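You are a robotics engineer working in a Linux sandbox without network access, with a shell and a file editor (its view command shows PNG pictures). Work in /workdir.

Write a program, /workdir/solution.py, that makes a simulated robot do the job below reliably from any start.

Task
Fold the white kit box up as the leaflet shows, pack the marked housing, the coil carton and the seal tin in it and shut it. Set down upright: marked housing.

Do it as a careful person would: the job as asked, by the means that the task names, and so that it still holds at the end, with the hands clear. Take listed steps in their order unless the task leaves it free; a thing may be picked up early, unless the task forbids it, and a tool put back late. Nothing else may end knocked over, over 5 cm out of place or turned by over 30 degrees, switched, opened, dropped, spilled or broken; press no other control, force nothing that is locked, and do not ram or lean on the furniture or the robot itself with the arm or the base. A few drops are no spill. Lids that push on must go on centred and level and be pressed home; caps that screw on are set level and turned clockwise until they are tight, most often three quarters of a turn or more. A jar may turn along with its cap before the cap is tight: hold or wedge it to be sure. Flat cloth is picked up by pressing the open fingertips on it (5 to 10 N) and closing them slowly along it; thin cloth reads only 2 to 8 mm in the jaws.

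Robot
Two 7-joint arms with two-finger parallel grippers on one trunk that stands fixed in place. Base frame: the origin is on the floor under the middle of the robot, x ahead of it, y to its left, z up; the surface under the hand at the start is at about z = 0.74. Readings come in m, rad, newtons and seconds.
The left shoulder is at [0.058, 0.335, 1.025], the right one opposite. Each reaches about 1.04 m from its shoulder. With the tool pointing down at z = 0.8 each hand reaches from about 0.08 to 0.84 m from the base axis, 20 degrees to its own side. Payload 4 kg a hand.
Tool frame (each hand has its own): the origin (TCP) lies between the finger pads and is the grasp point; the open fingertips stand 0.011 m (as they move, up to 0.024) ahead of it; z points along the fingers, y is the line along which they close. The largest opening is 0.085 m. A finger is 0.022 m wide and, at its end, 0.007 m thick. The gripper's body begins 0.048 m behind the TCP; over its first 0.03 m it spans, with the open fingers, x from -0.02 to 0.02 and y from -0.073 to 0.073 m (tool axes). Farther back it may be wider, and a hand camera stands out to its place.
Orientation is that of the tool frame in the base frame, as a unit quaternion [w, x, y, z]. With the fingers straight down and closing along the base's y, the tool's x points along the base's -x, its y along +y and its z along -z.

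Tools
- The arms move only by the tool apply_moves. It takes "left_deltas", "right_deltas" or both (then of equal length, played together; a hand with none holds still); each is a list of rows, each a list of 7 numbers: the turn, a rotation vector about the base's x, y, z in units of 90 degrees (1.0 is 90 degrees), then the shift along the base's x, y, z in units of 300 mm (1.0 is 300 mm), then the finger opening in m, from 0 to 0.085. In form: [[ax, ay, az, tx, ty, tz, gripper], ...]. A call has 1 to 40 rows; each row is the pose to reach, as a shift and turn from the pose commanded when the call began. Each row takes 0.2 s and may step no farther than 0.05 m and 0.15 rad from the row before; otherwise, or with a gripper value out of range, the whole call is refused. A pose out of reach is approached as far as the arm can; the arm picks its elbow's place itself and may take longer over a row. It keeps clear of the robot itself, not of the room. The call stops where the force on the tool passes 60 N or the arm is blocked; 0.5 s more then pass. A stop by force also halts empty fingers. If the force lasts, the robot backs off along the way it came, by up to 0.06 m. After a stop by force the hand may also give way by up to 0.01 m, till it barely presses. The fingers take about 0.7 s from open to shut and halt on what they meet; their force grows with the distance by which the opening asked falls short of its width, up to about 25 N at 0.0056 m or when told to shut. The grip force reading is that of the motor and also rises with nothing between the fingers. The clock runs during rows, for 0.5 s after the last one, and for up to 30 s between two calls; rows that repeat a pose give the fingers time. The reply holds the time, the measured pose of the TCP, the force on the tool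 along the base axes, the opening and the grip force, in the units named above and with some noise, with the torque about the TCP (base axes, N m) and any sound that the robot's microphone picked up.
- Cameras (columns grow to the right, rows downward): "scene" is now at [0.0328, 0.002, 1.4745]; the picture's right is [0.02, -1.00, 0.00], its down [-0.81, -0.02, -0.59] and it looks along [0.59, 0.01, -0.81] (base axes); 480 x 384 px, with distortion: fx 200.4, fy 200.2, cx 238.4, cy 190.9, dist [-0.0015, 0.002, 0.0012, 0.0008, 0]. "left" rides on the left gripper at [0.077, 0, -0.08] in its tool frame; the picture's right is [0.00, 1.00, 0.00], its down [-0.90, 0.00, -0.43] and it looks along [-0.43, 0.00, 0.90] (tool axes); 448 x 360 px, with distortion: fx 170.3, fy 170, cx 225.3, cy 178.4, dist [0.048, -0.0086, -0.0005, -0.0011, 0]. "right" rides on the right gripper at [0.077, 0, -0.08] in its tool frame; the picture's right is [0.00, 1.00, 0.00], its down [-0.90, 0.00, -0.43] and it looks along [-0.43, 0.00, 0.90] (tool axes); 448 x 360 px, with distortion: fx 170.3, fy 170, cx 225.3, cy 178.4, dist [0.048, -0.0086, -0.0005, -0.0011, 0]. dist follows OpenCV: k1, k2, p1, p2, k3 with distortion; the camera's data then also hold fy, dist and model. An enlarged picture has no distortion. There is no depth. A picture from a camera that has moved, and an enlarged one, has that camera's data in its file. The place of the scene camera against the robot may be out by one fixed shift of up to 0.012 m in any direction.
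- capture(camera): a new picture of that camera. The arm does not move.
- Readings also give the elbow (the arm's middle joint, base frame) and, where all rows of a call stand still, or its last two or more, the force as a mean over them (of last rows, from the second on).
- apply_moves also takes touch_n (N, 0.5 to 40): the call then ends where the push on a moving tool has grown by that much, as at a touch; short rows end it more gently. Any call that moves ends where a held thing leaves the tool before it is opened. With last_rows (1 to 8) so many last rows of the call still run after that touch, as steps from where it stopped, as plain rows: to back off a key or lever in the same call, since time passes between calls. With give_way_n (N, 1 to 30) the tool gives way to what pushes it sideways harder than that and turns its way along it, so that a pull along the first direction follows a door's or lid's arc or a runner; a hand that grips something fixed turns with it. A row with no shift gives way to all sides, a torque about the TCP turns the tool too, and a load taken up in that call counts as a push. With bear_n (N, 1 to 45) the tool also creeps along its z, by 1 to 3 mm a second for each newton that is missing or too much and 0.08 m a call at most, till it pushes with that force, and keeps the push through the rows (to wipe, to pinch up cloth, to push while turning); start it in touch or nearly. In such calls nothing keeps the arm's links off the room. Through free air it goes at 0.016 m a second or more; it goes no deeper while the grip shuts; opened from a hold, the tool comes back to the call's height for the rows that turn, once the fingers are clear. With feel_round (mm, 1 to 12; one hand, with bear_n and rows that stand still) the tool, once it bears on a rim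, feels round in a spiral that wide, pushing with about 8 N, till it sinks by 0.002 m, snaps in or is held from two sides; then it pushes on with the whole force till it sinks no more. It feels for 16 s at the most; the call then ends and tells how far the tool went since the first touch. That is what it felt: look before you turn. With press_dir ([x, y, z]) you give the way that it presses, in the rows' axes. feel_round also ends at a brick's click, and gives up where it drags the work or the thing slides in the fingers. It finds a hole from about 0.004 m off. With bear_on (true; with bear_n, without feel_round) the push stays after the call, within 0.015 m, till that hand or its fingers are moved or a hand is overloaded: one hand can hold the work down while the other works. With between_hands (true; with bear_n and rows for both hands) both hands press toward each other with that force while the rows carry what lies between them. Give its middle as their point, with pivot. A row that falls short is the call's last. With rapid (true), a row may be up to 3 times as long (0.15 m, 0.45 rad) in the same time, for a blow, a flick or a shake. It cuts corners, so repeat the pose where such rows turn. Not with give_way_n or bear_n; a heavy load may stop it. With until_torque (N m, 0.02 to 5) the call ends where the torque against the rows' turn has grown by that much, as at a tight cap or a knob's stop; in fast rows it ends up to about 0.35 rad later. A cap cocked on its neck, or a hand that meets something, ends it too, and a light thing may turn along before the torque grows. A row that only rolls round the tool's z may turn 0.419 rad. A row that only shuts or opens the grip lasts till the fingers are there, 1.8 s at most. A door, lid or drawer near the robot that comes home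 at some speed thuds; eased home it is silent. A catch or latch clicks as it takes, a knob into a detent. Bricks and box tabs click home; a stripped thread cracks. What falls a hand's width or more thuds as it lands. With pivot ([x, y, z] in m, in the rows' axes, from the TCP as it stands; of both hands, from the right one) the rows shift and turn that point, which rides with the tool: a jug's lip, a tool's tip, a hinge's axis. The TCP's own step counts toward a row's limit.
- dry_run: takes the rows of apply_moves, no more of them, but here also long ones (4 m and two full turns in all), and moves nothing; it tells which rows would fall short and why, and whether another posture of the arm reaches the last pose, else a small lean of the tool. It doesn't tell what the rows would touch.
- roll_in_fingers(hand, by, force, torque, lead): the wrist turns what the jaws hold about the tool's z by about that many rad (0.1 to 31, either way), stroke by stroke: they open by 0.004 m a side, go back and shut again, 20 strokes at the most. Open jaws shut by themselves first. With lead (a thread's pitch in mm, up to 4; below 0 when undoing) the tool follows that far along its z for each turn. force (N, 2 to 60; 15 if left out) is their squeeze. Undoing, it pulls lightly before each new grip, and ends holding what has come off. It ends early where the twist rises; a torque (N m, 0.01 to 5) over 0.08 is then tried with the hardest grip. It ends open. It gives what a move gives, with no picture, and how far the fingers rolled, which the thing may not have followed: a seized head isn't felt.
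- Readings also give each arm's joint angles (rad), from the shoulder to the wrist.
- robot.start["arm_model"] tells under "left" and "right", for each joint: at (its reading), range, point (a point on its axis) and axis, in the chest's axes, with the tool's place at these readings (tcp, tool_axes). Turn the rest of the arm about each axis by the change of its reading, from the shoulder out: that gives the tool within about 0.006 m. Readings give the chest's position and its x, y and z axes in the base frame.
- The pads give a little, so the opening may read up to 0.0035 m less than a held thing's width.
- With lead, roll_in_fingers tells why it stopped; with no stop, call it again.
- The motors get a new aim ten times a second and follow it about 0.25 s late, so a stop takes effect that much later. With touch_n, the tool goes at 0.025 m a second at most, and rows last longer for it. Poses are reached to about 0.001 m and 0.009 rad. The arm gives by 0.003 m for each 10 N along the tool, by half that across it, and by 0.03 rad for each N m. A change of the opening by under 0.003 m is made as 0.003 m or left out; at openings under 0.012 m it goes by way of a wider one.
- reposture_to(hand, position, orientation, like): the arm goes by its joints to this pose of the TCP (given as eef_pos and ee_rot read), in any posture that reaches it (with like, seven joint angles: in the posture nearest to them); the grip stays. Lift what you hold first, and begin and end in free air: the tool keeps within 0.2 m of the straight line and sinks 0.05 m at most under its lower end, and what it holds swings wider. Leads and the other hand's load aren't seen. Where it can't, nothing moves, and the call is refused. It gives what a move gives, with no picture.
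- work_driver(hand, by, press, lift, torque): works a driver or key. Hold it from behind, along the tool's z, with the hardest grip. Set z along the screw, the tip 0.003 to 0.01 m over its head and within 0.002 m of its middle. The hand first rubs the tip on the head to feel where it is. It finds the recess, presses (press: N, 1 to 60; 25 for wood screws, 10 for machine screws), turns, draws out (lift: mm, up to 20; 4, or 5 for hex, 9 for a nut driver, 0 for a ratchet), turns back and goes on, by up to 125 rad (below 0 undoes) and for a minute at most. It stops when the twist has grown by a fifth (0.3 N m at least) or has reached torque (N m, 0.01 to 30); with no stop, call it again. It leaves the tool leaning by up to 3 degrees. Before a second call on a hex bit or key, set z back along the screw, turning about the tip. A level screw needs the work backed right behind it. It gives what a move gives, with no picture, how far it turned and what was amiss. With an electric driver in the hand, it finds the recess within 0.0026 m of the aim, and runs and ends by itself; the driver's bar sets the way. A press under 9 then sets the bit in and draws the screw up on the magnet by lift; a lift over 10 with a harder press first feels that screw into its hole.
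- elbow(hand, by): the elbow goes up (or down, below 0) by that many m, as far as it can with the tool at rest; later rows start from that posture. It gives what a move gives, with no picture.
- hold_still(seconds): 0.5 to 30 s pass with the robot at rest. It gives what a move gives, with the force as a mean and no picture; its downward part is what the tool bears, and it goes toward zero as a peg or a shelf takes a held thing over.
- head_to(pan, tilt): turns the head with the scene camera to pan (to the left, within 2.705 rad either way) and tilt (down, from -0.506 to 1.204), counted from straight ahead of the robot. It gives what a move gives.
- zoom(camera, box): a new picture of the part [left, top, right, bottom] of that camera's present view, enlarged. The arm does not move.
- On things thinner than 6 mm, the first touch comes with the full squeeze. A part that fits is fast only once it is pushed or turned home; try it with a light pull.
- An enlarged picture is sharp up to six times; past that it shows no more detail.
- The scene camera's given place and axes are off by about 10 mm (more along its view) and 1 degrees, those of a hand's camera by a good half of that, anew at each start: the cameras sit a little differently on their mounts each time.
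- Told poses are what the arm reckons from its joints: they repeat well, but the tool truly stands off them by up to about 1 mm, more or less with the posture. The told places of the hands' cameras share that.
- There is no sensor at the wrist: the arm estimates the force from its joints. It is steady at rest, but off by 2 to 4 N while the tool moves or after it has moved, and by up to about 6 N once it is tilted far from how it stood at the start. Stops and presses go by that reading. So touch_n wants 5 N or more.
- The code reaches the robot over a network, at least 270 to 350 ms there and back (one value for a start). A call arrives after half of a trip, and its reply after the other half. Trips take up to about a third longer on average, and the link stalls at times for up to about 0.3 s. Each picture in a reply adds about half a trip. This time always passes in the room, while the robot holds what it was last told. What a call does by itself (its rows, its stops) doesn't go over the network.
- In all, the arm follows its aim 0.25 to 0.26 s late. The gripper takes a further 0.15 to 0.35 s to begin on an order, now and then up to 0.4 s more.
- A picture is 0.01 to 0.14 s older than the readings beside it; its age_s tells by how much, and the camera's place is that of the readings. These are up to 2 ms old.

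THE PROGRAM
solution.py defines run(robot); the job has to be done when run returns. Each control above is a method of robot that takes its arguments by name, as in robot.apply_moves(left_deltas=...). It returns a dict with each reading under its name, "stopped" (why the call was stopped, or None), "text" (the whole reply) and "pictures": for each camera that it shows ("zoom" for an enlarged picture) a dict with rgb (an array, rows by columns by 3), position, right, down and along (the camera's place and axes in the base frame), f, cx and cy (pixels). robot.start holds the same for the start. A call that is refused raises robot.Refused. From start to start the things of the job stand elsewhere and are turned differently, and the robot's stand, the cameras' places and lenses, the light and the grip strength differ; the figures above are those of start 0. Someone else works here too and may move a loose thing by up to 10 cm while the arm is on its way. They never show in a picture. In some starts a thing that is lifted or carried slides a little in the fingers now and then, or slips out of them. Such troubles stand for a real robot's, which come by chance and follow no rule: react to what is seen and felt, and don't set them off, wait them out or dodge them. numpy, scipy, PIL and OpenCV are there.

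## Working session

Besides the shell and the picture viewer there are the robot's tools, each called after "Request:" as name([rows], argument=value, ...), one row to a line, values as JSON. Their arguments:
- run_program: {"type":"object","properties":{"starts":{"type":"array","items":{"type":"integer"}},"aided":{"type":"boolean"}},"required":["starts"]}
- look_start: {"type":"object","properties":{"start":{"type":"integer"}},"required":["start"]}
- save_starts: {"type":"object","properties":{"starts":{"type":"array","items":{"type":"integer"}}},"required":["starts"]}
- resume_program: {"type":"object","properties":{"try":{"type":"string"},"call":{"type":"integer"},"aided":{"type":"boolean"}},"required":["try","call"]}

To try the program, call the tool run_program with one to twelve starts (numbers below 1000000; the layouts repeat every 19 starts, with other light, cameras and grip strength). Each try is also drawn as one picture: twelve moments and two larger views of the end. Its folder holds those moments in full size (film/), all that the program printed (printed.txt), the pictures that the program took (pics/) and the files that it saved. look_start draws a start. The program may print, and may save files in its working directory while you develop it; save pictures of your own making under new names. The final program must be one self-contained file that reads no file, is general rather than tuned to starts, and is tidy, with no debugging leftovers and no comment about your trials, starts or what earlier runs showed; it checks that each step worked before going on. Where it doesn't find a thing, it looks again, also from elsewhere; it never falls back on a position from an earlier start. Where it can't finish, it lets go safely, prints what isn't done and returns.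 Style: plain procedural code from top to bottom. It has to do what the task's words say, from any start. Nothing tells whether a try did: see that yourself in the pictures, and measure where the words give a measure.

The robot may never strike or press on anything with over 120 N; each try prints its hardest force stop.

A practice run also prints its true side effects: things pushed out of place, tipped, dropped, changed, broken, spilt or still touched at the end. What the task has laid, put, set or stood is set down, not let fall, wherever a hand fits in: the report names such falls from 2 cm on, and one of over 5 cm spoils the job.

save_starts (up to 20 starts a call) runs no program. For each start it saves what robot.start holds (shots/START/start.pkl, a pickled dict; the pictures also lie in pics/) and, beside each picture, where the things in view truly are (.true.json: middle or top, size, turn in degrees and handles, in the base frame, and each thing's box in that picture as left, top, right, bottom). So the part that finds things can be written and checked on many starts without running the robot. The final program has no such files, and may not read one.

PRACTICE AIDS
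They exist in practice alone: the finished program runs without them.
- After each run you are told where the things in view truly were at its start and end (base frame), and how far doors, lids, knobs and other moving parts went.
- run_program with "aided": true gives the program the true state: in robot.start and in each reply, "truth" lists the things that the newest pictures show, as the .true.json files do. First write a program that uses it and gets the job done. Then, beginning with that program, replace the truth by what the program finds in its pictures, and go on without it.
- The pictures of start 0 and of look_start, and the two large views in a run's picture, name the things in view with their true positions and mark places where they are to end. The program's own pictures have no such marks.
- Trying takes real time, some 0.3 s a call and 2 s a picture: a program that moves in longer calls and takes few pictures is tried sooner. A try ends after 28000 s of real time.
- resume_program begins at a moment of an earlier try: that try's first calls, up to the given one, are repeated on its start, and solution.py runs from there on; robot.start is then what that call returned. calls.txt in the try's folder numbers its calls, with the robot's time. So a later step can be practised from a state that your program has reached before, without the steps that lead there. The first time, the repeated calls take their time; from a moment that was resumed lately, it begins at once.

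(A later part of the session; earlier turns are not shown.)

View /workdir/pics/a.png

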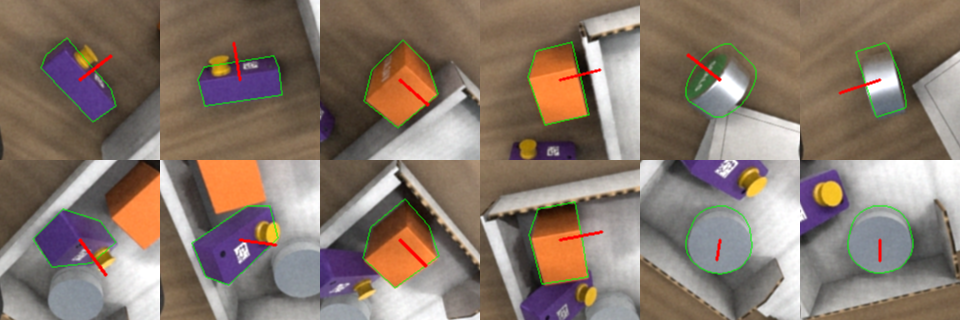

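```bash
cd /workdir; ls dev; wc -l dev/p*.py; cat dev/p1_motion.py
```

```text
core.py
dbg.py
dropx.sh
e1.py
e2.py
e3.py
e4.py
e5.py
e6.py
full.py
k1.py
last.sh
layout.py
lib.py
mk.py
old_p2.txt
old_p5.txt
p1_motion.py
p2_vision.py
p3_layout.py
p4_fold.py
p5_pack.py
p6_lid.py
p9_run.py
rect.py
steps.py
steps2.py
steps2_lidok.py
sum.sh
t1.py
t2.py
top.py
vw.py
w1.py
w10.py
w11.py
w12.py
w13.py
w14.py
w15.py
w16.py
w17.py
w2.py
w3.py
w4.py
w5.py
w6.py
w7.py
w8.py
w9.py
  207 dev/p1_motion.py
  422 dev/p2_vision.py
  105 dev/p3_layout.py
  229 dev/p4_fold.py
  209 dev/p5_pack.py
   81 dev/p6_lid.py
   67 dev/p9_run.py
 1320 total
"""Folds the white kit box up as its leaflet shows, packs it and shuts it.

Lengths are in mm, angles in degrees and forces in N. The box frame has its origin on the table
under the middle of the box's floor, y toward the lid and z up.
"""
import re

import cv2
import numpy as np
from scipy.optimize import least_squares
from scipy.spatial.transform import Rotation as Rot

HANDS = ('left', 'right')
SIDE = {'left': 1, 'right': -1}
PARK = {'left': (400, 450, 1000), 'right': (400, -380, 1000)}
POSTURE = {'left': (-1.2, 0.38, -1.15, 1.79, 0.37, 1.21, 2.39), 'right': (-1.09, 0.36, -1.24, 1.84, 0.37, 1.2, 2.18)}
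SHOULDER = {'left': (58, 335, 1025), 'right': (58, -335, 1025)}
WRIST = 310  # behind the TCP
CARD = 3.0
ITEMS = {'marked housing': (58, 27, 22), 'coil carton': (50, 36, 30), 'seal tin': (48, 48, 21)}
LABEL_RADIUS = 21.0  # of the tin's green label

# What is known so far: the robot, its last reply, the hands' aims, the box's place and its folds.
S = {}


class Snag(Exception):
    """A step did not go as it should."""


# ---------------------------------------------------------------- poses

def vec(*values):
    return np.array(values, float)


def cs(angle):
    return np.cos(np.radians(angle)), np.sin(np.radians(angle))


def wrap(angle):
    return (angle + 180) % 360 - 180


def about_z(angle):
    return Rot.from_euler('z', angle, degrees=True)


def to_base(points, place=None):
    x, y, yaw = S['place'] if place is None else place
    return about_z(yaw).apply(points) + (x, y, S['table'])


def to_box(points):
    x, y, yaw = S['place']
    return about_z(-yaw).apply(np.asarray(points) - (x, y, S['table']))


def reach_of_tips(gap):
    """How far the fingertips stand ahead of the TCP."""
    return np.sqrt(57.5 ** 2 - (gap / 2 - 5.5) ** 2) - 34.3


def down(yaw=0, lean=0, toward=0):
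    """The tool pointing down, turned by yaw, its body leaning toward a direction in the plane."""
    c, s = cs(toward)
    return Rot.from_rotvec(lean * vec(-s, c, 0), degrees=True) * about_z(yaw) * Rot.from_euler('y', 180, degrees=True)


def base_pose(point, turn, gap=0, offset=(0, 0, 0)):
    """The pose that brings a point of the tool (offset from between the fingertips) to a point of the base frame.

    The hand leans forward where its wrist would come nearer to a shoulder than the elbow allows.
    """
    while True:
        tcp = np.asarray(point) - turn.apply(vec(*offset) + (0, 0, reach_of_tips(gap)))
        if min(np.linalg.norm(tcp - turn.apply([0, 0, WRIST]) - SHOULDER[hand]) for hand in HANDS) > 256:
            return tcp, turn, gap
        turn = Rot.from_euler('y', 0.5, degrees=True) * turn


def pose(point, turn, gap=0, offset=(0, 0, 0)):
    """The same with point and turn given in the box frame."""
    return base_pose(to_base(vec(*point)), about_z(S['place'][2]) * turn, gap, offset)


def shifted(hand, by):
    """The hand's present aim, shifted along the box's axes."""
    point, turn, gap = S[hand]
    return point + about_z(S['place'][2]).apply(vec(*by)), turn, gap


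def measured(hand):
    reply = S['reply']
    w, x, y, z = reply[hand + '_ee_rot']
    gap = float(np.clip(1000 * reply[hand + '_gripper_width'], 0, 85))
    return 1000 * vec(*reply[hand + '_eef_pos']), Rot.from_quat([x, y, z, w]), gap


def tips(hand):
    """Where the middle between the fingertips is, in the base frame."""
    point, turn, gap = measured(hand)
    return point + turn.apply([0, 0, reach_of_tips(gap)])


def bearing(hand):
    """The upward force on the hand."""
    return S['reply'][hand + '_wrist_force'][2]


# ---------------------------------------------------------------- moving

def cut_into_rows(paths, step):
    """Equally long lists of poses for the hands, no two neighbours farther apart than a row may go."""
    rows = {hand: [S[hand]] for hand in paths}
    for i in range(max(map(len, paths.values()))):
        legs = {hand: (rows[hand][-1], path[min(i, len(path) - 1)]) for hand, path in paths.items()}
        count = max(max(np.linalg.norm(b[0] - a[0]) / step, (b[1] * a[1].inv()).magnitude() / 0.13) for a, b in legs.values())
        count = max(1, int(np.ceil(count - 1e-6)))
        for hand, (a, b) in legs.items():
            turn = (b[1] * a[1].inv()).as_rotvec()
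            for share in np.arange(1, count + 1) / count:
                rows[hand].append((a[0] + share * (b[0] - a[0]), Rot.from_rotvec(share * turn) * a[1], b[2]))
    return {hand: rows[hand][1:] for hand in rows}


def as_deltas(hand, rows):
    start, start_turn, _ = S[hand]
    return [np.r_[(turn * start_turn.inv()).as_rotvec() / (np.pi / 2), (point - start) / 300, gap / 1000].tolist()
            for point, turn, gap in rows]


def move(step=35, touch=None, roughly=False, **paths):
    """Takes one hand or both through a pose or a list of poses. With touch, tells whether it ended at a touch."""
    rows = cut_into_rows({hand: path if isinstance(path, list) else [path] for hand, path in paths.items()}, step)
    options = {'touch_n': touch} if touch else {}
    while any(rows.values()):
        count = sum(np.cumprod([all((rows[hand][i][1] * S[hand][1].inv()).magnitude() < 2.8 for hand in rows)
                                for i in range(min(40, max(map(len, rows.values()))))]))
        deltas = {hand + '_deltas': as_deltas(hand, rows[hand][:count]) for hand in rows}
        reply = S['reply'] = S['robot'].apply_moves(**deltas, **options)
        S['heard'] += str(reply.get('heard', ''))
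        stop, short = reply['stopped'], re.search(r'(left|right) hand out of reach.*?row (\d+)', reply['text'])
        if stop:
            aims = {hand: S[hand] for hand in HANDS}
            for hand in HANDS:
                S[hand] = (*measured(hand)[:2], aims[hand][2])
            if touch and 'as was asked' in stop:
                return True
            if 'held thing left' not in stop:
                raise Snag(stop)
            # Card that slides off a finger ends a call too, and both hands' aims are then set anew.
            done = int(re.search(r'row (\d+)', stop).group(1)) - 1
            rows = cut_into_rows({hand: rows[hand][done:] if hand in rows else [aims[hand]] for hand in HANDS}, step)
            continue
        done = int(short.group(2)) if short else count
        for hand in rows:
            S[hand], rows[hand] = rows[hand][done - 1], rows[hand][done:]
        if short:
            hand = short.group(1)
            missing = np.linalg.norm(S[hand][0] - measured(hand)[0])
            S[hand] = (*measured(hand)[:2], S[hand][2])
            if missing > (25 if rows[hand] else 4):
                if roughly:
                    return False
                raise Snag('the %s hand does not reach' % hand)
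            rows = cut_into_rows(rows, step)
    return False


def wait(seconds):
    S['reply'] = S['robot'].hold_still(seconds=seconds)


def raised(hand, height):
    """The hand's present aim, moved straight up until its fingertips are at least that high over the table."""
    point, turn, gap = S[hand]
    now = (point + turn.apply([0, 0, reach_of_tips(gap)]))[2] - S['table']
    return point + (0, 0, max(0, height - now)), turn, gap


def way_back(hand, goal, height):
    """The way straight up and on to a goal pose, turning the way round that takes the wrist off its stop."""
    lifted = raised(hand, height)
    wound = np.degrees(2.0 - S['reply'][hand + '_joint angles'][6])
    if wound < 120:
        return [lifted, goal]
    return [lifted, ((lifted[0] + goal[0]) / 2, about_z(-SIDE[hand] * wound / 2) * lifted[1], goal[2]), goal]


def park(hands=HANDS):
    """Takes hands up and out of the head's view of the table."""
    move(**{hand: way_back(hand, (vec(*PARK[hand]), down(40 * SIDE[hand]), 85), 110) for hand in hands})


def get_ready():
    """Parks the arms in a posture that leaves the wrists room to turn, and turns the head to the table."""
    move(roughly=True, **{hand: (vec(*PARK[hand]), down(40 * SIDE[hand]), 85) for hand in HANDS})
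    for hand in HANDS:
        if np.abs(vec(*S['reply'][hand + '_joint angles']) - POSTURE[hand]).max() > 1.2:
            S[hand] = vec(*PARK[hand]), down(40 * SIDE[hand]), 85
            x, y, z, w = S[hand][1].as_quat()
            S['reply'] = S['robot'].reposture_to(hand=hand, position=(S[hand][0] / 1000).tolist(),
                                                 orientation=[w, x, y, z], like=list(POSTURE[hand]))
    S['robot'].head_to(pan=0.12, tilt=1.03)
    S['head'] = camera_of(S['robot'].capture(camera='scene')['pictures']['scene'], 'scene')
```

```bash
cd /workdir; cat dev/p2_vision.py
```

```text
# ---------------------------------------------------------------- the box's shape

def box_panels():
    """Each panel's parent, a point on its crease, the way it points away from that, and its outline on the flat blank."""
    def mirrored(*half):
        return list(half) + [(-x, y) for x, y in reversed(half)]

    panels = {
        'floor': (None, (0, 0), (0, 1), mirrored((81.5, -61.5), (81.5, 61.5))),
        'front wall': ('floor', (0, -61.5), (0, -1), mirrored((81.5, -61.5), (81.5, -104.5))),
        'wall top': ('front wall', (0, -104.5), (0, -1), mirrored((78.3, -104.5), (78.3, -111.3))),
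        'inner wall': ('wall top', (0, -111.3), (0, -1), mirrored(
            (77.5, -111.3), (74.5, -151), (61, -151), (60, -153.5), (28, -153.5), (27, -151))),
        'back wall': ('floor', (0, 61.5), (0, 1), mirrored((80.7, 61.5), (80.7, 104.6))),
        'lid': ('back wall', (0, 104.6), (0, 1), mirrored((77.3, 104.6), (77.3, 217.8))),
        'flap': ('lid', (0, 217.8), (0, 1), mirrored((71.5, 217.8), (60.5, 251.8))),
    }
    for sx in (-1, 1):
        def sided(*points):
            return [(sx * x, y) for x, y in points]

        panels['side', sx] = ('floor', (sx * 81.5, 0), (sx, 0), sided((81.5, -58.3), (123.3, -58.3), (123.3, 58.3), (81.5, 58.3)))
        panels['wing', sx] = ('lid', (sx * 77.3, 0), (sx, 0), sided(
            (77.3, 110), (88, 116), (98, 125), (106, 136), (111.3, 148), (111.3, 197), (77.3, 210)))
        for sy, end in ((-1, 112.3), (1, 107.7)):
            panels['ear', sx, sy] = (('side', sx), (0, sy * 58.3), (0, sy), sided(
                (83.7, sy * 58.3), (122, sy * 58.3), (122, sy * (end - 19.3)), (112, sy * end), (83.7, sy * end)))
    return panels


def cut_edges(name):
    """For each edge of a panel: is it bare cut card (dark), and not a crease (white)?"""
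    outline = np.array(PANELS[name][3])
    middles = (outline + np.roll(outline, -1, 0)) / 2
    creases = [(at, way) for other, (parent, at, way, _) in PANELS.items() if parent and name in (other, parent)]
    return np.all([np.abs((middles - at) @ way) > 0.1 for at, way in creases], 0)


PANELS = box_panels()
BLANK_MIDDLE = (0, 50)
CUT = {name: cut_edges(name) for name in PANELS}


def folded(folds):
    """The under and upper face of each panel in the box frame, for the given fold angles."""
    frames, faces = {None: (np.eye(3), np.zeros(3))}, {}
    for name, (parent, at, way, outline) in PANELS.items():
        turn, shift = frames[parent]
        if folds.get(name):
            fold = cv2.Rodrigues(np.radians(folds[name]) * vec(way[1], -way[0], 0))[0]
            crease = vec(*at, CARD / 2)
            turn, shift = turn @ fold, shift + turn @ (crease - fold @ crease)
        frames[name] = turn, shift
        under = np.array(outline) @ turn[:, :2].T + shift
        faces[name] = under, under + CARD * turn[:, 2]
    return faces


# ---------------------------------------------------------------- pictures

def camera_of(picture, name):
    return {'name': name, 'rgb': picture['rgb'], 'at': 1000 * vec(*picture['position']), 'f': picture['f'],
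            'axes': np.array([picture['right'], picture['down'], picture['along']], float),
            'centre': vec(picture['cx'], picture['cy'])}


def project(view, points, error=None):
    """Pixels of base-frame points, allowing for the camera's error: a shift, a turn and a change of focal length in per cent."""
    error = S['error'][view['name']] if error is None else error
    seen = (np.asarray(points) - view['at']) @ view['axes'].T - error[:3]
    seen = seen @ cv2.Rodrigues(np.radians(error[3:6]))[0]
    return view['f'] * (1 + error[6] / 100) * seen[..., :2] / np.maximum(seen[..., 2:], 20) + view['centre']


def ramp(values, low, high):
    return np.clip((values - low) / (high - low), 0, 1)


def colours(image):
    """The colours of the white card and of the table in a picture that shows both."""
    pixels = image[::3, ::3].reshape(-1, 3)
    warmth = pixels[:, 0] / (pixels[:, 2] + 10)
    wood = np.median(pixels[warmth >= np.percentile(warmth, 80)], 0)
    bright = pixels[pixels.min(1) >= min(1.9 * wood[2], np.percentile(pixels.min(1), 98))]
    return np.median(bright[bright[:, 1] >= np.median(bright[:, 1])], 0), wood


def whiteness(image, wood, enough):
    """1 on white card, which is paler than the table by enough; 0 on the table, on cut edges and on coloured things."""
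    grey = wood.min() / wood.max()
    pale = (image.min(2) / image.max(2) - grey) / (1 - grey)
    return (ramp(pale, 0.3, enough) * ramp(image.min(2), 0.8 * wood.min(), 1.2 * wood.min())).astype(np.float32)


def clear_of_robot(view):
    """1 where neither arm stands in the picture."""
    def corners(x, y, z):
        return np.array([(i, j, k) for i in x for j in y for k in z], float)

    clear = np.ones(view['rgb'].shape[:2], np.uint8)
    for hand in HANDS:
        point, turn, gap = measured(hand)
        parts = [np.r_[corners((-16, 16), (side * (gap / 2 - 4), side * (gap / 2 + 16)), [reach_of_tips(gap) + 4]),
                       corners((-22, 22), (0, side * (gap / 4 + 56)), [-45, -80])] for side in (-1, 1)]
        if hand != view['name']:
            parts += [corners((-44, 44), (-46, 46), (-55, -160)), corners((0, 102), (-22, 22), (-62, -112)),
                      corners((0, 92), (-54, 54), (-140, -200)), corners((-50, 50), (-50, 50), (-140, -360))]
        parts = [point + turn.apply(part) for part in parts]
        if hand != view['name']:
            cube = corners(*[(-52, 52)] * 3)
            parts.append(np.r_[cube + point + turn.apply([0, 0, -310]), cube + 1000 * vec(*S['reply'][hand + '_elbow'])])
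        for part in parts:
            if ((part - view['at']) @ view['axes'][2]).min() > 0:
                cv2.fillConvexPoly(clear, cv2.convexHull(project(view, part).astype(np.int32)), 0)
    return clear.astype(np.float32)


def worked_up(view, shows_card):
    """A view with the maps that the searches need; its image is balanced so that the white card reads 1."""
    image = cv2.GaussianBlur(view['rgb'].astype(np.float32), (0, 0), 0.6) + 1
    if shows_card:
        S['colours'][view['name']] = colours(image)
    card, wood = S['colours'][view['name']]
    # The head also sees walls in shade; the hands see the table's sheen.
    white = whiteness(image / card, wood / card, 0.6 if view['name'] == 'scene' else 0.85)
    return {**view, 'image': image / card, 'wood': wood / card, 'white': white, 'clear': clear_of_robot(view)}


def take(name, frame, shows_card=True):
    reply = S['robot'].zoom(camera=name, box=[int(edge) for edge in frame])
    return worked_up(camera_of(reply['pictures']['zoom'], name), shows_card)


def head_view(points):
    """The head's picture of a group of base-frame points."""
    size = vec(*S['head']['rgb'].shape[1::-1])
    pixels = project(S['head'], points)
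    half = size * np.clip((np.ptp(pixels, axis=0) / size).max(), 1 / 6, 1) / 2
    middle = np.clip((pixels.min(0) + pixels.max(0)) / 2, half, size - half)
    return take('scene', np.r_[middle - half, middle + half])


# ---------------------------------------------------------------- finding the box

def drawn(view, place, folds, error=None):
    """The whiteness that the box would have in a view."""
    height, width = view['white'].shape
    canvas = np.zeros((2 * height, 2 * width), np.uint8)
    c, s = cs(place[2])
    turn, shift = np.array([[c, s, 0], [-s, c, 0], [0, 0, 1]]), vec(place[0], place[1], S['table'])
    eye = (view['at'] - shift) @ turn.T
    faces = folded(folds)
    for name in sorted(faces, key=lambda n: (faces[n][0][:, 2].max() > 8, -np.linalg.norm(faces[n][0].mean(0) - eye))):
        under, upper = faces[name]
        far, near = (under, upper) if (eye - under[0]) @ (upper[0] - under[0]) > 0 else (upper, under)
        far, near = np.round(32 * project(view, np.array([far, near]) @ turn + shift, error) + 8).astype(np.int32)
        for i, cut in enumerate(CUT[name]):
            j = (i + 1) % len(near)
            cv2.fillConvexPoly(canvas, np.array([near[i], near[j], far[j], far[i]]), 0 if cut else 255, shift=4)
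        cv2.fillPoly(canvas, [near], 255, shift=4)
    return cv2.resize(canvas, (width, height), interpolation=cv2.INTER_AREA).astype(np.float32) / 255


def mismatch(view, place, folds, blur, error=None):
    """The picture less the drawn box, blurred by so many pixels and thinned out to match."""
    difference = cv2.GaussianBlur(view['clear'] * (view['white'] - drawn(view, place, folds, error)), (0, 0), blur)
    return difference[::int(blur), ::int(blur)].ravel()


def adjust(misfit, values, scales, spreads, blurs):
    """Damped least squares, coarse to fine. misfit(values, blur) is made small; spreads tie the values to their start."""
    start, values = vec(*values), vec(*values)
    for blur in blurs:
        steps = np.diag(scales) * np.sqrt(blur)
        slopes = np.array([(misfit(values + step, blur) - misfit(values - step, blur)) / (2 * step.sum()) for step in steps])
        used = np.abs(slopes).max(0) > 0
        slopes = slopes[:, used].astype(float)
        for _ in range(4):
            rest = misfit(values, blur)[used]
            weighted = slopes / (1 + (rest / 0.3) ** 2)
            tie = 0.3 / np.square(spreads)
            values -= np.linalg.solve(weighted @ slopes.T + np.diag(tie), weighted @ rest + tie * (values - start))
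    return values


def agreement(view, place, folds, blur=4):
    """How well the drawn box's edges show in the picture (1 at best), and the share of them that is in clear view."""
    def edges(image):
        return cv2.GaussianBlur(image, (0, 0), blur) - cv2.GaussianBlur(image, (0, 0), 2.5 * blur)

    expected = edges(drawn(view, place, folds))
    clear = cv2.erode(view['clear'], np.ones((int(5 * blur),) * 2))
    in_view = (clear * expected ** 2).sum() + 1e-6
    return (clear * expected * edges(view['white'])).sum() / in_view, in_view / ((expected ** 2).sum() + 1e-6)


GRID = np.stack(np.mgrid[60:940:4, -440:700:4], -1).astype(float)


def from_above(view, image, height=0):
    """An image of a view, laid out on GRID at a height over the table."""
    pixels = project(view, np.dstack([GRID, np.full(GRID.shape[:2], S['table'] + height)])).astype(np.float32)
    return cv2.remap(image, pixels[..., 0], pixels[..., 1], cv2.INTER_LINEAR)


def search_table(view, yaws):
    """The place anywhere on the table where the box fits the picture best."""
    seen = from_above(view, view['clear'] * (2 * view['white'] - 1))
    row, column, half = 95, 140, 75
    best = []
    for yaw in yaws:
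        shape = from_above(view, drawn(view, (*GRID[row, column], yaw), S['folds']))
        shape = shape[row - half:row + half + 1, column - half:column + half + 1]
        pattern = 3 * shape - 2 * cv2.dilate(shape, np.ones((13, 13)))
        score = cv2.filter2D(seen, -1, pattern, borderType=cv2.BORDER_CONSTANT)
        best.append((score.max(), *GRID[np.unravel_index(score.argmax(), score.shape)], yaw))
    return vec(*max(best)[1:])


def fit_box(view, place, folds, free=()):
    """The box's place and the angles of the free folds, fitted to a view."""
    def angles(values):
        return {**folds, **dict(zip(free, values[3:]))}

    values = adjust(lambda v, blur: mismatch(view, v[:3], angles(v), blur), [*place] + [folds[name] for name in free],
                    [0.7, 0.7, 0.4] + [1.5] * len(free), [30, 30, 15] + [6] * len(free), (8, 3, 1.5))
    return values[:3], angles(values)


def table_view():
    return head_view([(x, y, S['table']) for x in (170, 840) for y in (-330, 560)])


def box_view(folds):
    points = np.concatenate([upper for _, upper in folded(folds).values()])
    return head_view(to_base(np.r_[points + (25, 25, 0), points - (25, 25, 0)]))


def find_box(yaws):
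    """Looks for the box all over the table and keeps its place."""
    for _ in range(3):
        view = table_view()
        place, _ = fit_box(view, search_table(view, yaws), S['folds'])
        quality, share = agreement(view, place, S['folds'])
        if quality > 0.6 and share > 0.25:
            S['place'] = place
            return view
        park()
    raise Snag('the box is not to be seen')


def look(*guesses):
    """Fits the box anew in the head's picture. Of the guesses at some folds (the likeliest first) the best is refined."""
    known = S['folds']
    likeliest = {**known, **guesses[0]} if guesses else known
    sides = [name for name in known if name[0] == 'side' and known[name] > 60]
    view = box_view(likeliest)
    place, folds = fit_box(view, S['place'], likeliest, sides)
    if guesses:
        best = min(guesses, key=lambda guess: np.square(mismatch(view, place, {**folds, **guess}, 2)).sum())
        place, folds = fit_box(view, place, {**folds, **best}, list(dict.fromkeys([*best, *sides])))
    quality, share = agreement(view, place, folds)
    if quality < 0.45 or share < 0.1:
        raise Snag('the box does not look as it should')
    S['place'], S['folds'] = place, folds


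def angle_of(name, likely):
    """Measures a fold."""
    look(*({name: angle} for angle in (likely, *range(0, 130, 10))))
    return S['folds'][name]


def calibrate(stations):
    """Measures how the cameras sit on their mounts, from pictures of the flat blank taken at stations round it."""
    views = []
    middle = to_base(vec(*BLANK_MIDDLE, 0))
    for hand in stations:
        for x, y, z, yaw in stations[hand]:
            move(**{hand: base_pose(middle + (x, y, z), down(yaw), 85)}, roughly=True)
            views.append(take(hand, (56, 0, 392, 270)))
        park([hand])
    views.append(box_view({}))
    names = [*stations, 'scene']

    def errors(values):
        return dict(zip(names, values[3:].reshape(-1, 7)))

    def misfit(values, blur):
        return np.concatenate([(0.25 if view['name'] == 'right' else 1) * mismatch(view, values[:3], {}, blur, errors(values)[view['name']])
                               for view in views])

    values = adjust(misfit, np.r_[S['place'], np.zeros(7 * len(names))],
                    [0.7, 0.7, 0.4] + [0.7, 0.7, 1.5, 0.1, 0.1, 0.2, 0.4] * len(names),
                    [100, 100, 10] + [6, 6, 8, 0.6, 0.6, 0.6, 1] * len(stations) + [12, 12, 25, 1.2, 1.2, 1.2, 2], (20, 8, 3, 1.5))
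    errors_before = dict(S['error'])
    S['error'].update(errors(values))
    if any(agreement(view, values[:3], {}, 1.5)[0] < (0.25 if view['name'] == 'right' else 0.5) for view in views):
        S['error'] = errors_before
        raise Snag('the pictures of the blank do not agree')
    S['place'] = values[:3]


# ---------------------------------------------------------------- finding the things to pack

WAYS = np.array(cs(np.arange(0, 360, 10)))


def item_colour(view, name, any_way=False):
    """1 where a view shows the item's colour. A tin that may lie any way is also known by its metal, which is bluer than card."""
    red, green, blue = np.moveaxis(view['image'], 2, 0)
    if name == 'marked housing':
        found = (blue > 1.25 * green) & (red > 1.12 * green) & (blue > 0.1)
    elif name == 'coil carton':
        found = (red > 1.5 * blue * view['wood'][0] / view['wood'][2]) & (red > 1.55 * green) & (green > 1.4 * blue)
    else:
        found = (green > 1.2 * red) & (green > 1.1 * blue)
        if any_way:
            red, green, blue = np.moveaxis(cv2.GaussianBlur(view['image'], (0, 0), 1.2), 2, 0)
            found |= (blue > 1.05 * red) & (blue < 1.3 * red) & (green > red) & (red > 0.25)
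    return found.astype(np.float32)


def cap_colour(view):
    """1 where a view shows the yellow cap on the housing's top."""
    red, green, blue = np.moveaxis(view['image'], 2, 0)
    return ((green > 2 * blue) & (green > 0.65 * red) & (red > 0.4)).astype(np.float32)


def spot(view, name, any_way=False):
    """Roughly where an item stands, or None."""
    seen = from_above(view, view['clear'] * item_colour(view, name, any_way), 0.7 * ITEMS[name][2]) > 0.5
    seen = cv2.morphologyEx(seen.astype(np.uint8), cv2.MORPH_CLOSE, np.ones((3, 3)))
    count, labels, stats, _ = cv2.connectedComponentsWithStats(cv2.morphologyEx(seen, cv2.MORPH_OPEN, np.ones((3, 3))))
    blobs = [(stats[i, 4], *GRID[labels == i].mean(0)) for i in range(1, count) if stats[i, 4] > 25 and stats[i, 2:4].max() < 26]
    blobs = [blob for blob in blobs if blob[2] < 480 and not (any_way and np.hypot(*(blob[1:] - S['place'][:2])) > 420)]
    return vec(*max(blobs)[1:]) if blobs else None


def largest_patch(mask, least):
    """The pixels of a mask's largest patch; None if it is too small."""
    mask = cv2.morphologyEx(mask.astype(np.uint8), cv2.MORPH_OPEN, np.ones((3, 3)))
    count, labels, stats, _ = cv2.connectedComponentsWithStats(cv2.dilate(mask, np.ones((7, 7))))
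    if count < 2 or stats[1:, 4].max() < least:
        return None
    return np.argwhere(mask * (labels == 1 + stats[1:, 4].argmax()))[:, ::-1]


def shape_of(name):
    """Points about an item's middle whose hull is its shape."""
    length, width, height = ITEMS[name]
    rim = length / 2 * WAYS.T if name == 'seal tin' else [(x * length / 2, y * width / 2) for x in (-1, 1) for y in (-1, 1)]
    return np.array([(x, y, z * height / 2) for x, y in rim for z in (-1, 1)])


def overhang(view, points, pixels):
    """How far the outline of some points stands out over a patch of pixels, in each of the WAYS."""
    depth = (points.mean(0) - view['at']) @ view['axes'][2]
    return ((project(view, points) @ WAYS).max(0) - (pixels @ WAYS).max(0) - 0.5) * depth / view['f']


def fit_standing(view, name, floor):
    """The middle and turn of an upright item, from the outline of its colour in a close view; None unless it is seen whole."""
    height = ITEMS[name][2]
    shape = np.c_[LABEL_RADIUS * WAYS.T, np.full(36, height / 2)] if name == 'seal tin' else shape_of(name)
    level = S['table'] + floor + height / 2
    pixels = largest_patch(item_colour(view, name), 300)
    if pixels is None:
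        return None
    ray = np.r_[(pixels.mean(0) - view['centre']) / view['f'], 1] @ view['axes']
    x, y, _ = view['at'] + ray * (level - view['at'][2]) / ray[2]
    fits = [least_squares(lambda v: overhang(view, about_z(v[2]).apply(shape) + (*v[:2], level), pixels), (x, y, yaw), loss='soft_l1')
            for yaw in (0, 45, 90, 135)]
    best = min(fits, key=lambda fit: fit.cost)
    D['fit'] = best.fun
    return (vec(*best.x[:2], level), about_z(best.x[2])) if np.abs(best.fun).mean() < 1.8 else None


def patches_near(views, masks, at, radius, least):
    """The views that show a patch of their mask near a point, each with that patch's hull."""
    found = []
    for view, mask in zip(views, masks):
        reach = radius * view['f'] / np.linalg.norm(at - view['at'])
        near = cv2.circle(np.zeros_like(mask), project(view, at).astype(int).tolist(), int(reach), 1, -1)
        pixels = largest_patch(mask * near, least)
        if pixels is not None:
            found.append((view, cv2.convexHull(pixels.astype(np.int32))[:, 0]))
    return found


def fit_tumbled(views, name, at):
    """The middle and turn of an item that may lie any way, from its outline in several views; None if they do not agree."""
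    shape, near = shape_of(name), vec(*at, S['table'] + 22)
    seen = patches_near(views, [item_colour(view, name, True) for view in views], near, 60, 300)
    if len(seen) < 3:
        return None

    def misfit(values):
        points = Rot.from_rotvec(values[3:], degrees=True).apply(shape) + values[:3]
        rest = np.concatenate([overhang(view, points, pixels) for view, pixels in seen])
        # Where the shape stands out, the item may be hidden.
        return np.r_[np.where(rest > 0, np.arctan(rest / 1.5) * 1.5, rest), 3 * (points[:, 2].min() - S['table'] - CARD / 2)]

    starts = [about_z(yaw) * Rot.from_euler('xy', lying, degrees=True) for yaw in (0, 45, 90, 135)
              for lying in ((0, 0), (90, 0), (0, 90), (0, 45), (0, -45))]
    best = min((least_squares(misfit, np.r_[near, start.as_rotvec(degrees=True)], loss='soft_l1', max_nfev=30) for start in starts),
               key=lambda fit: fit.cost)
    D['fit'] = best.fun
    if np.abs(best.fun).mean() > 1.6:
        return None
    middle, (along, across, up) = best.x[:3], Rot.from_rotvec(best.x[3:], degrees=True).as_matrix().T
    if name == 'marked housing':
        caps = patches_near(views, [cap_colour(view) for view in views], middle, 36, 250)
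        cap = least_squares(lambda p: np.r_[np.ravel([project(view, p) - (pixels.min(0) + pixels.max(0)) / 2 for view, pixels in caps]),
                                            0.2 * (p - middle + (0, 0, 2))], middle).x
        up = max((up, -up, across, -across), key=lambda way: way @ (cap - middle))
    elif up[2] < 0:
        up = -up
    if name == 'seal tin':
        along = np.cross(np.cross((0, 0, 1), up), up)
    return middle, Rot.align_vectors([up, along / np.linalg.norm(along)], [(0, 0, 1), (1, 0, 0)])[0]
```

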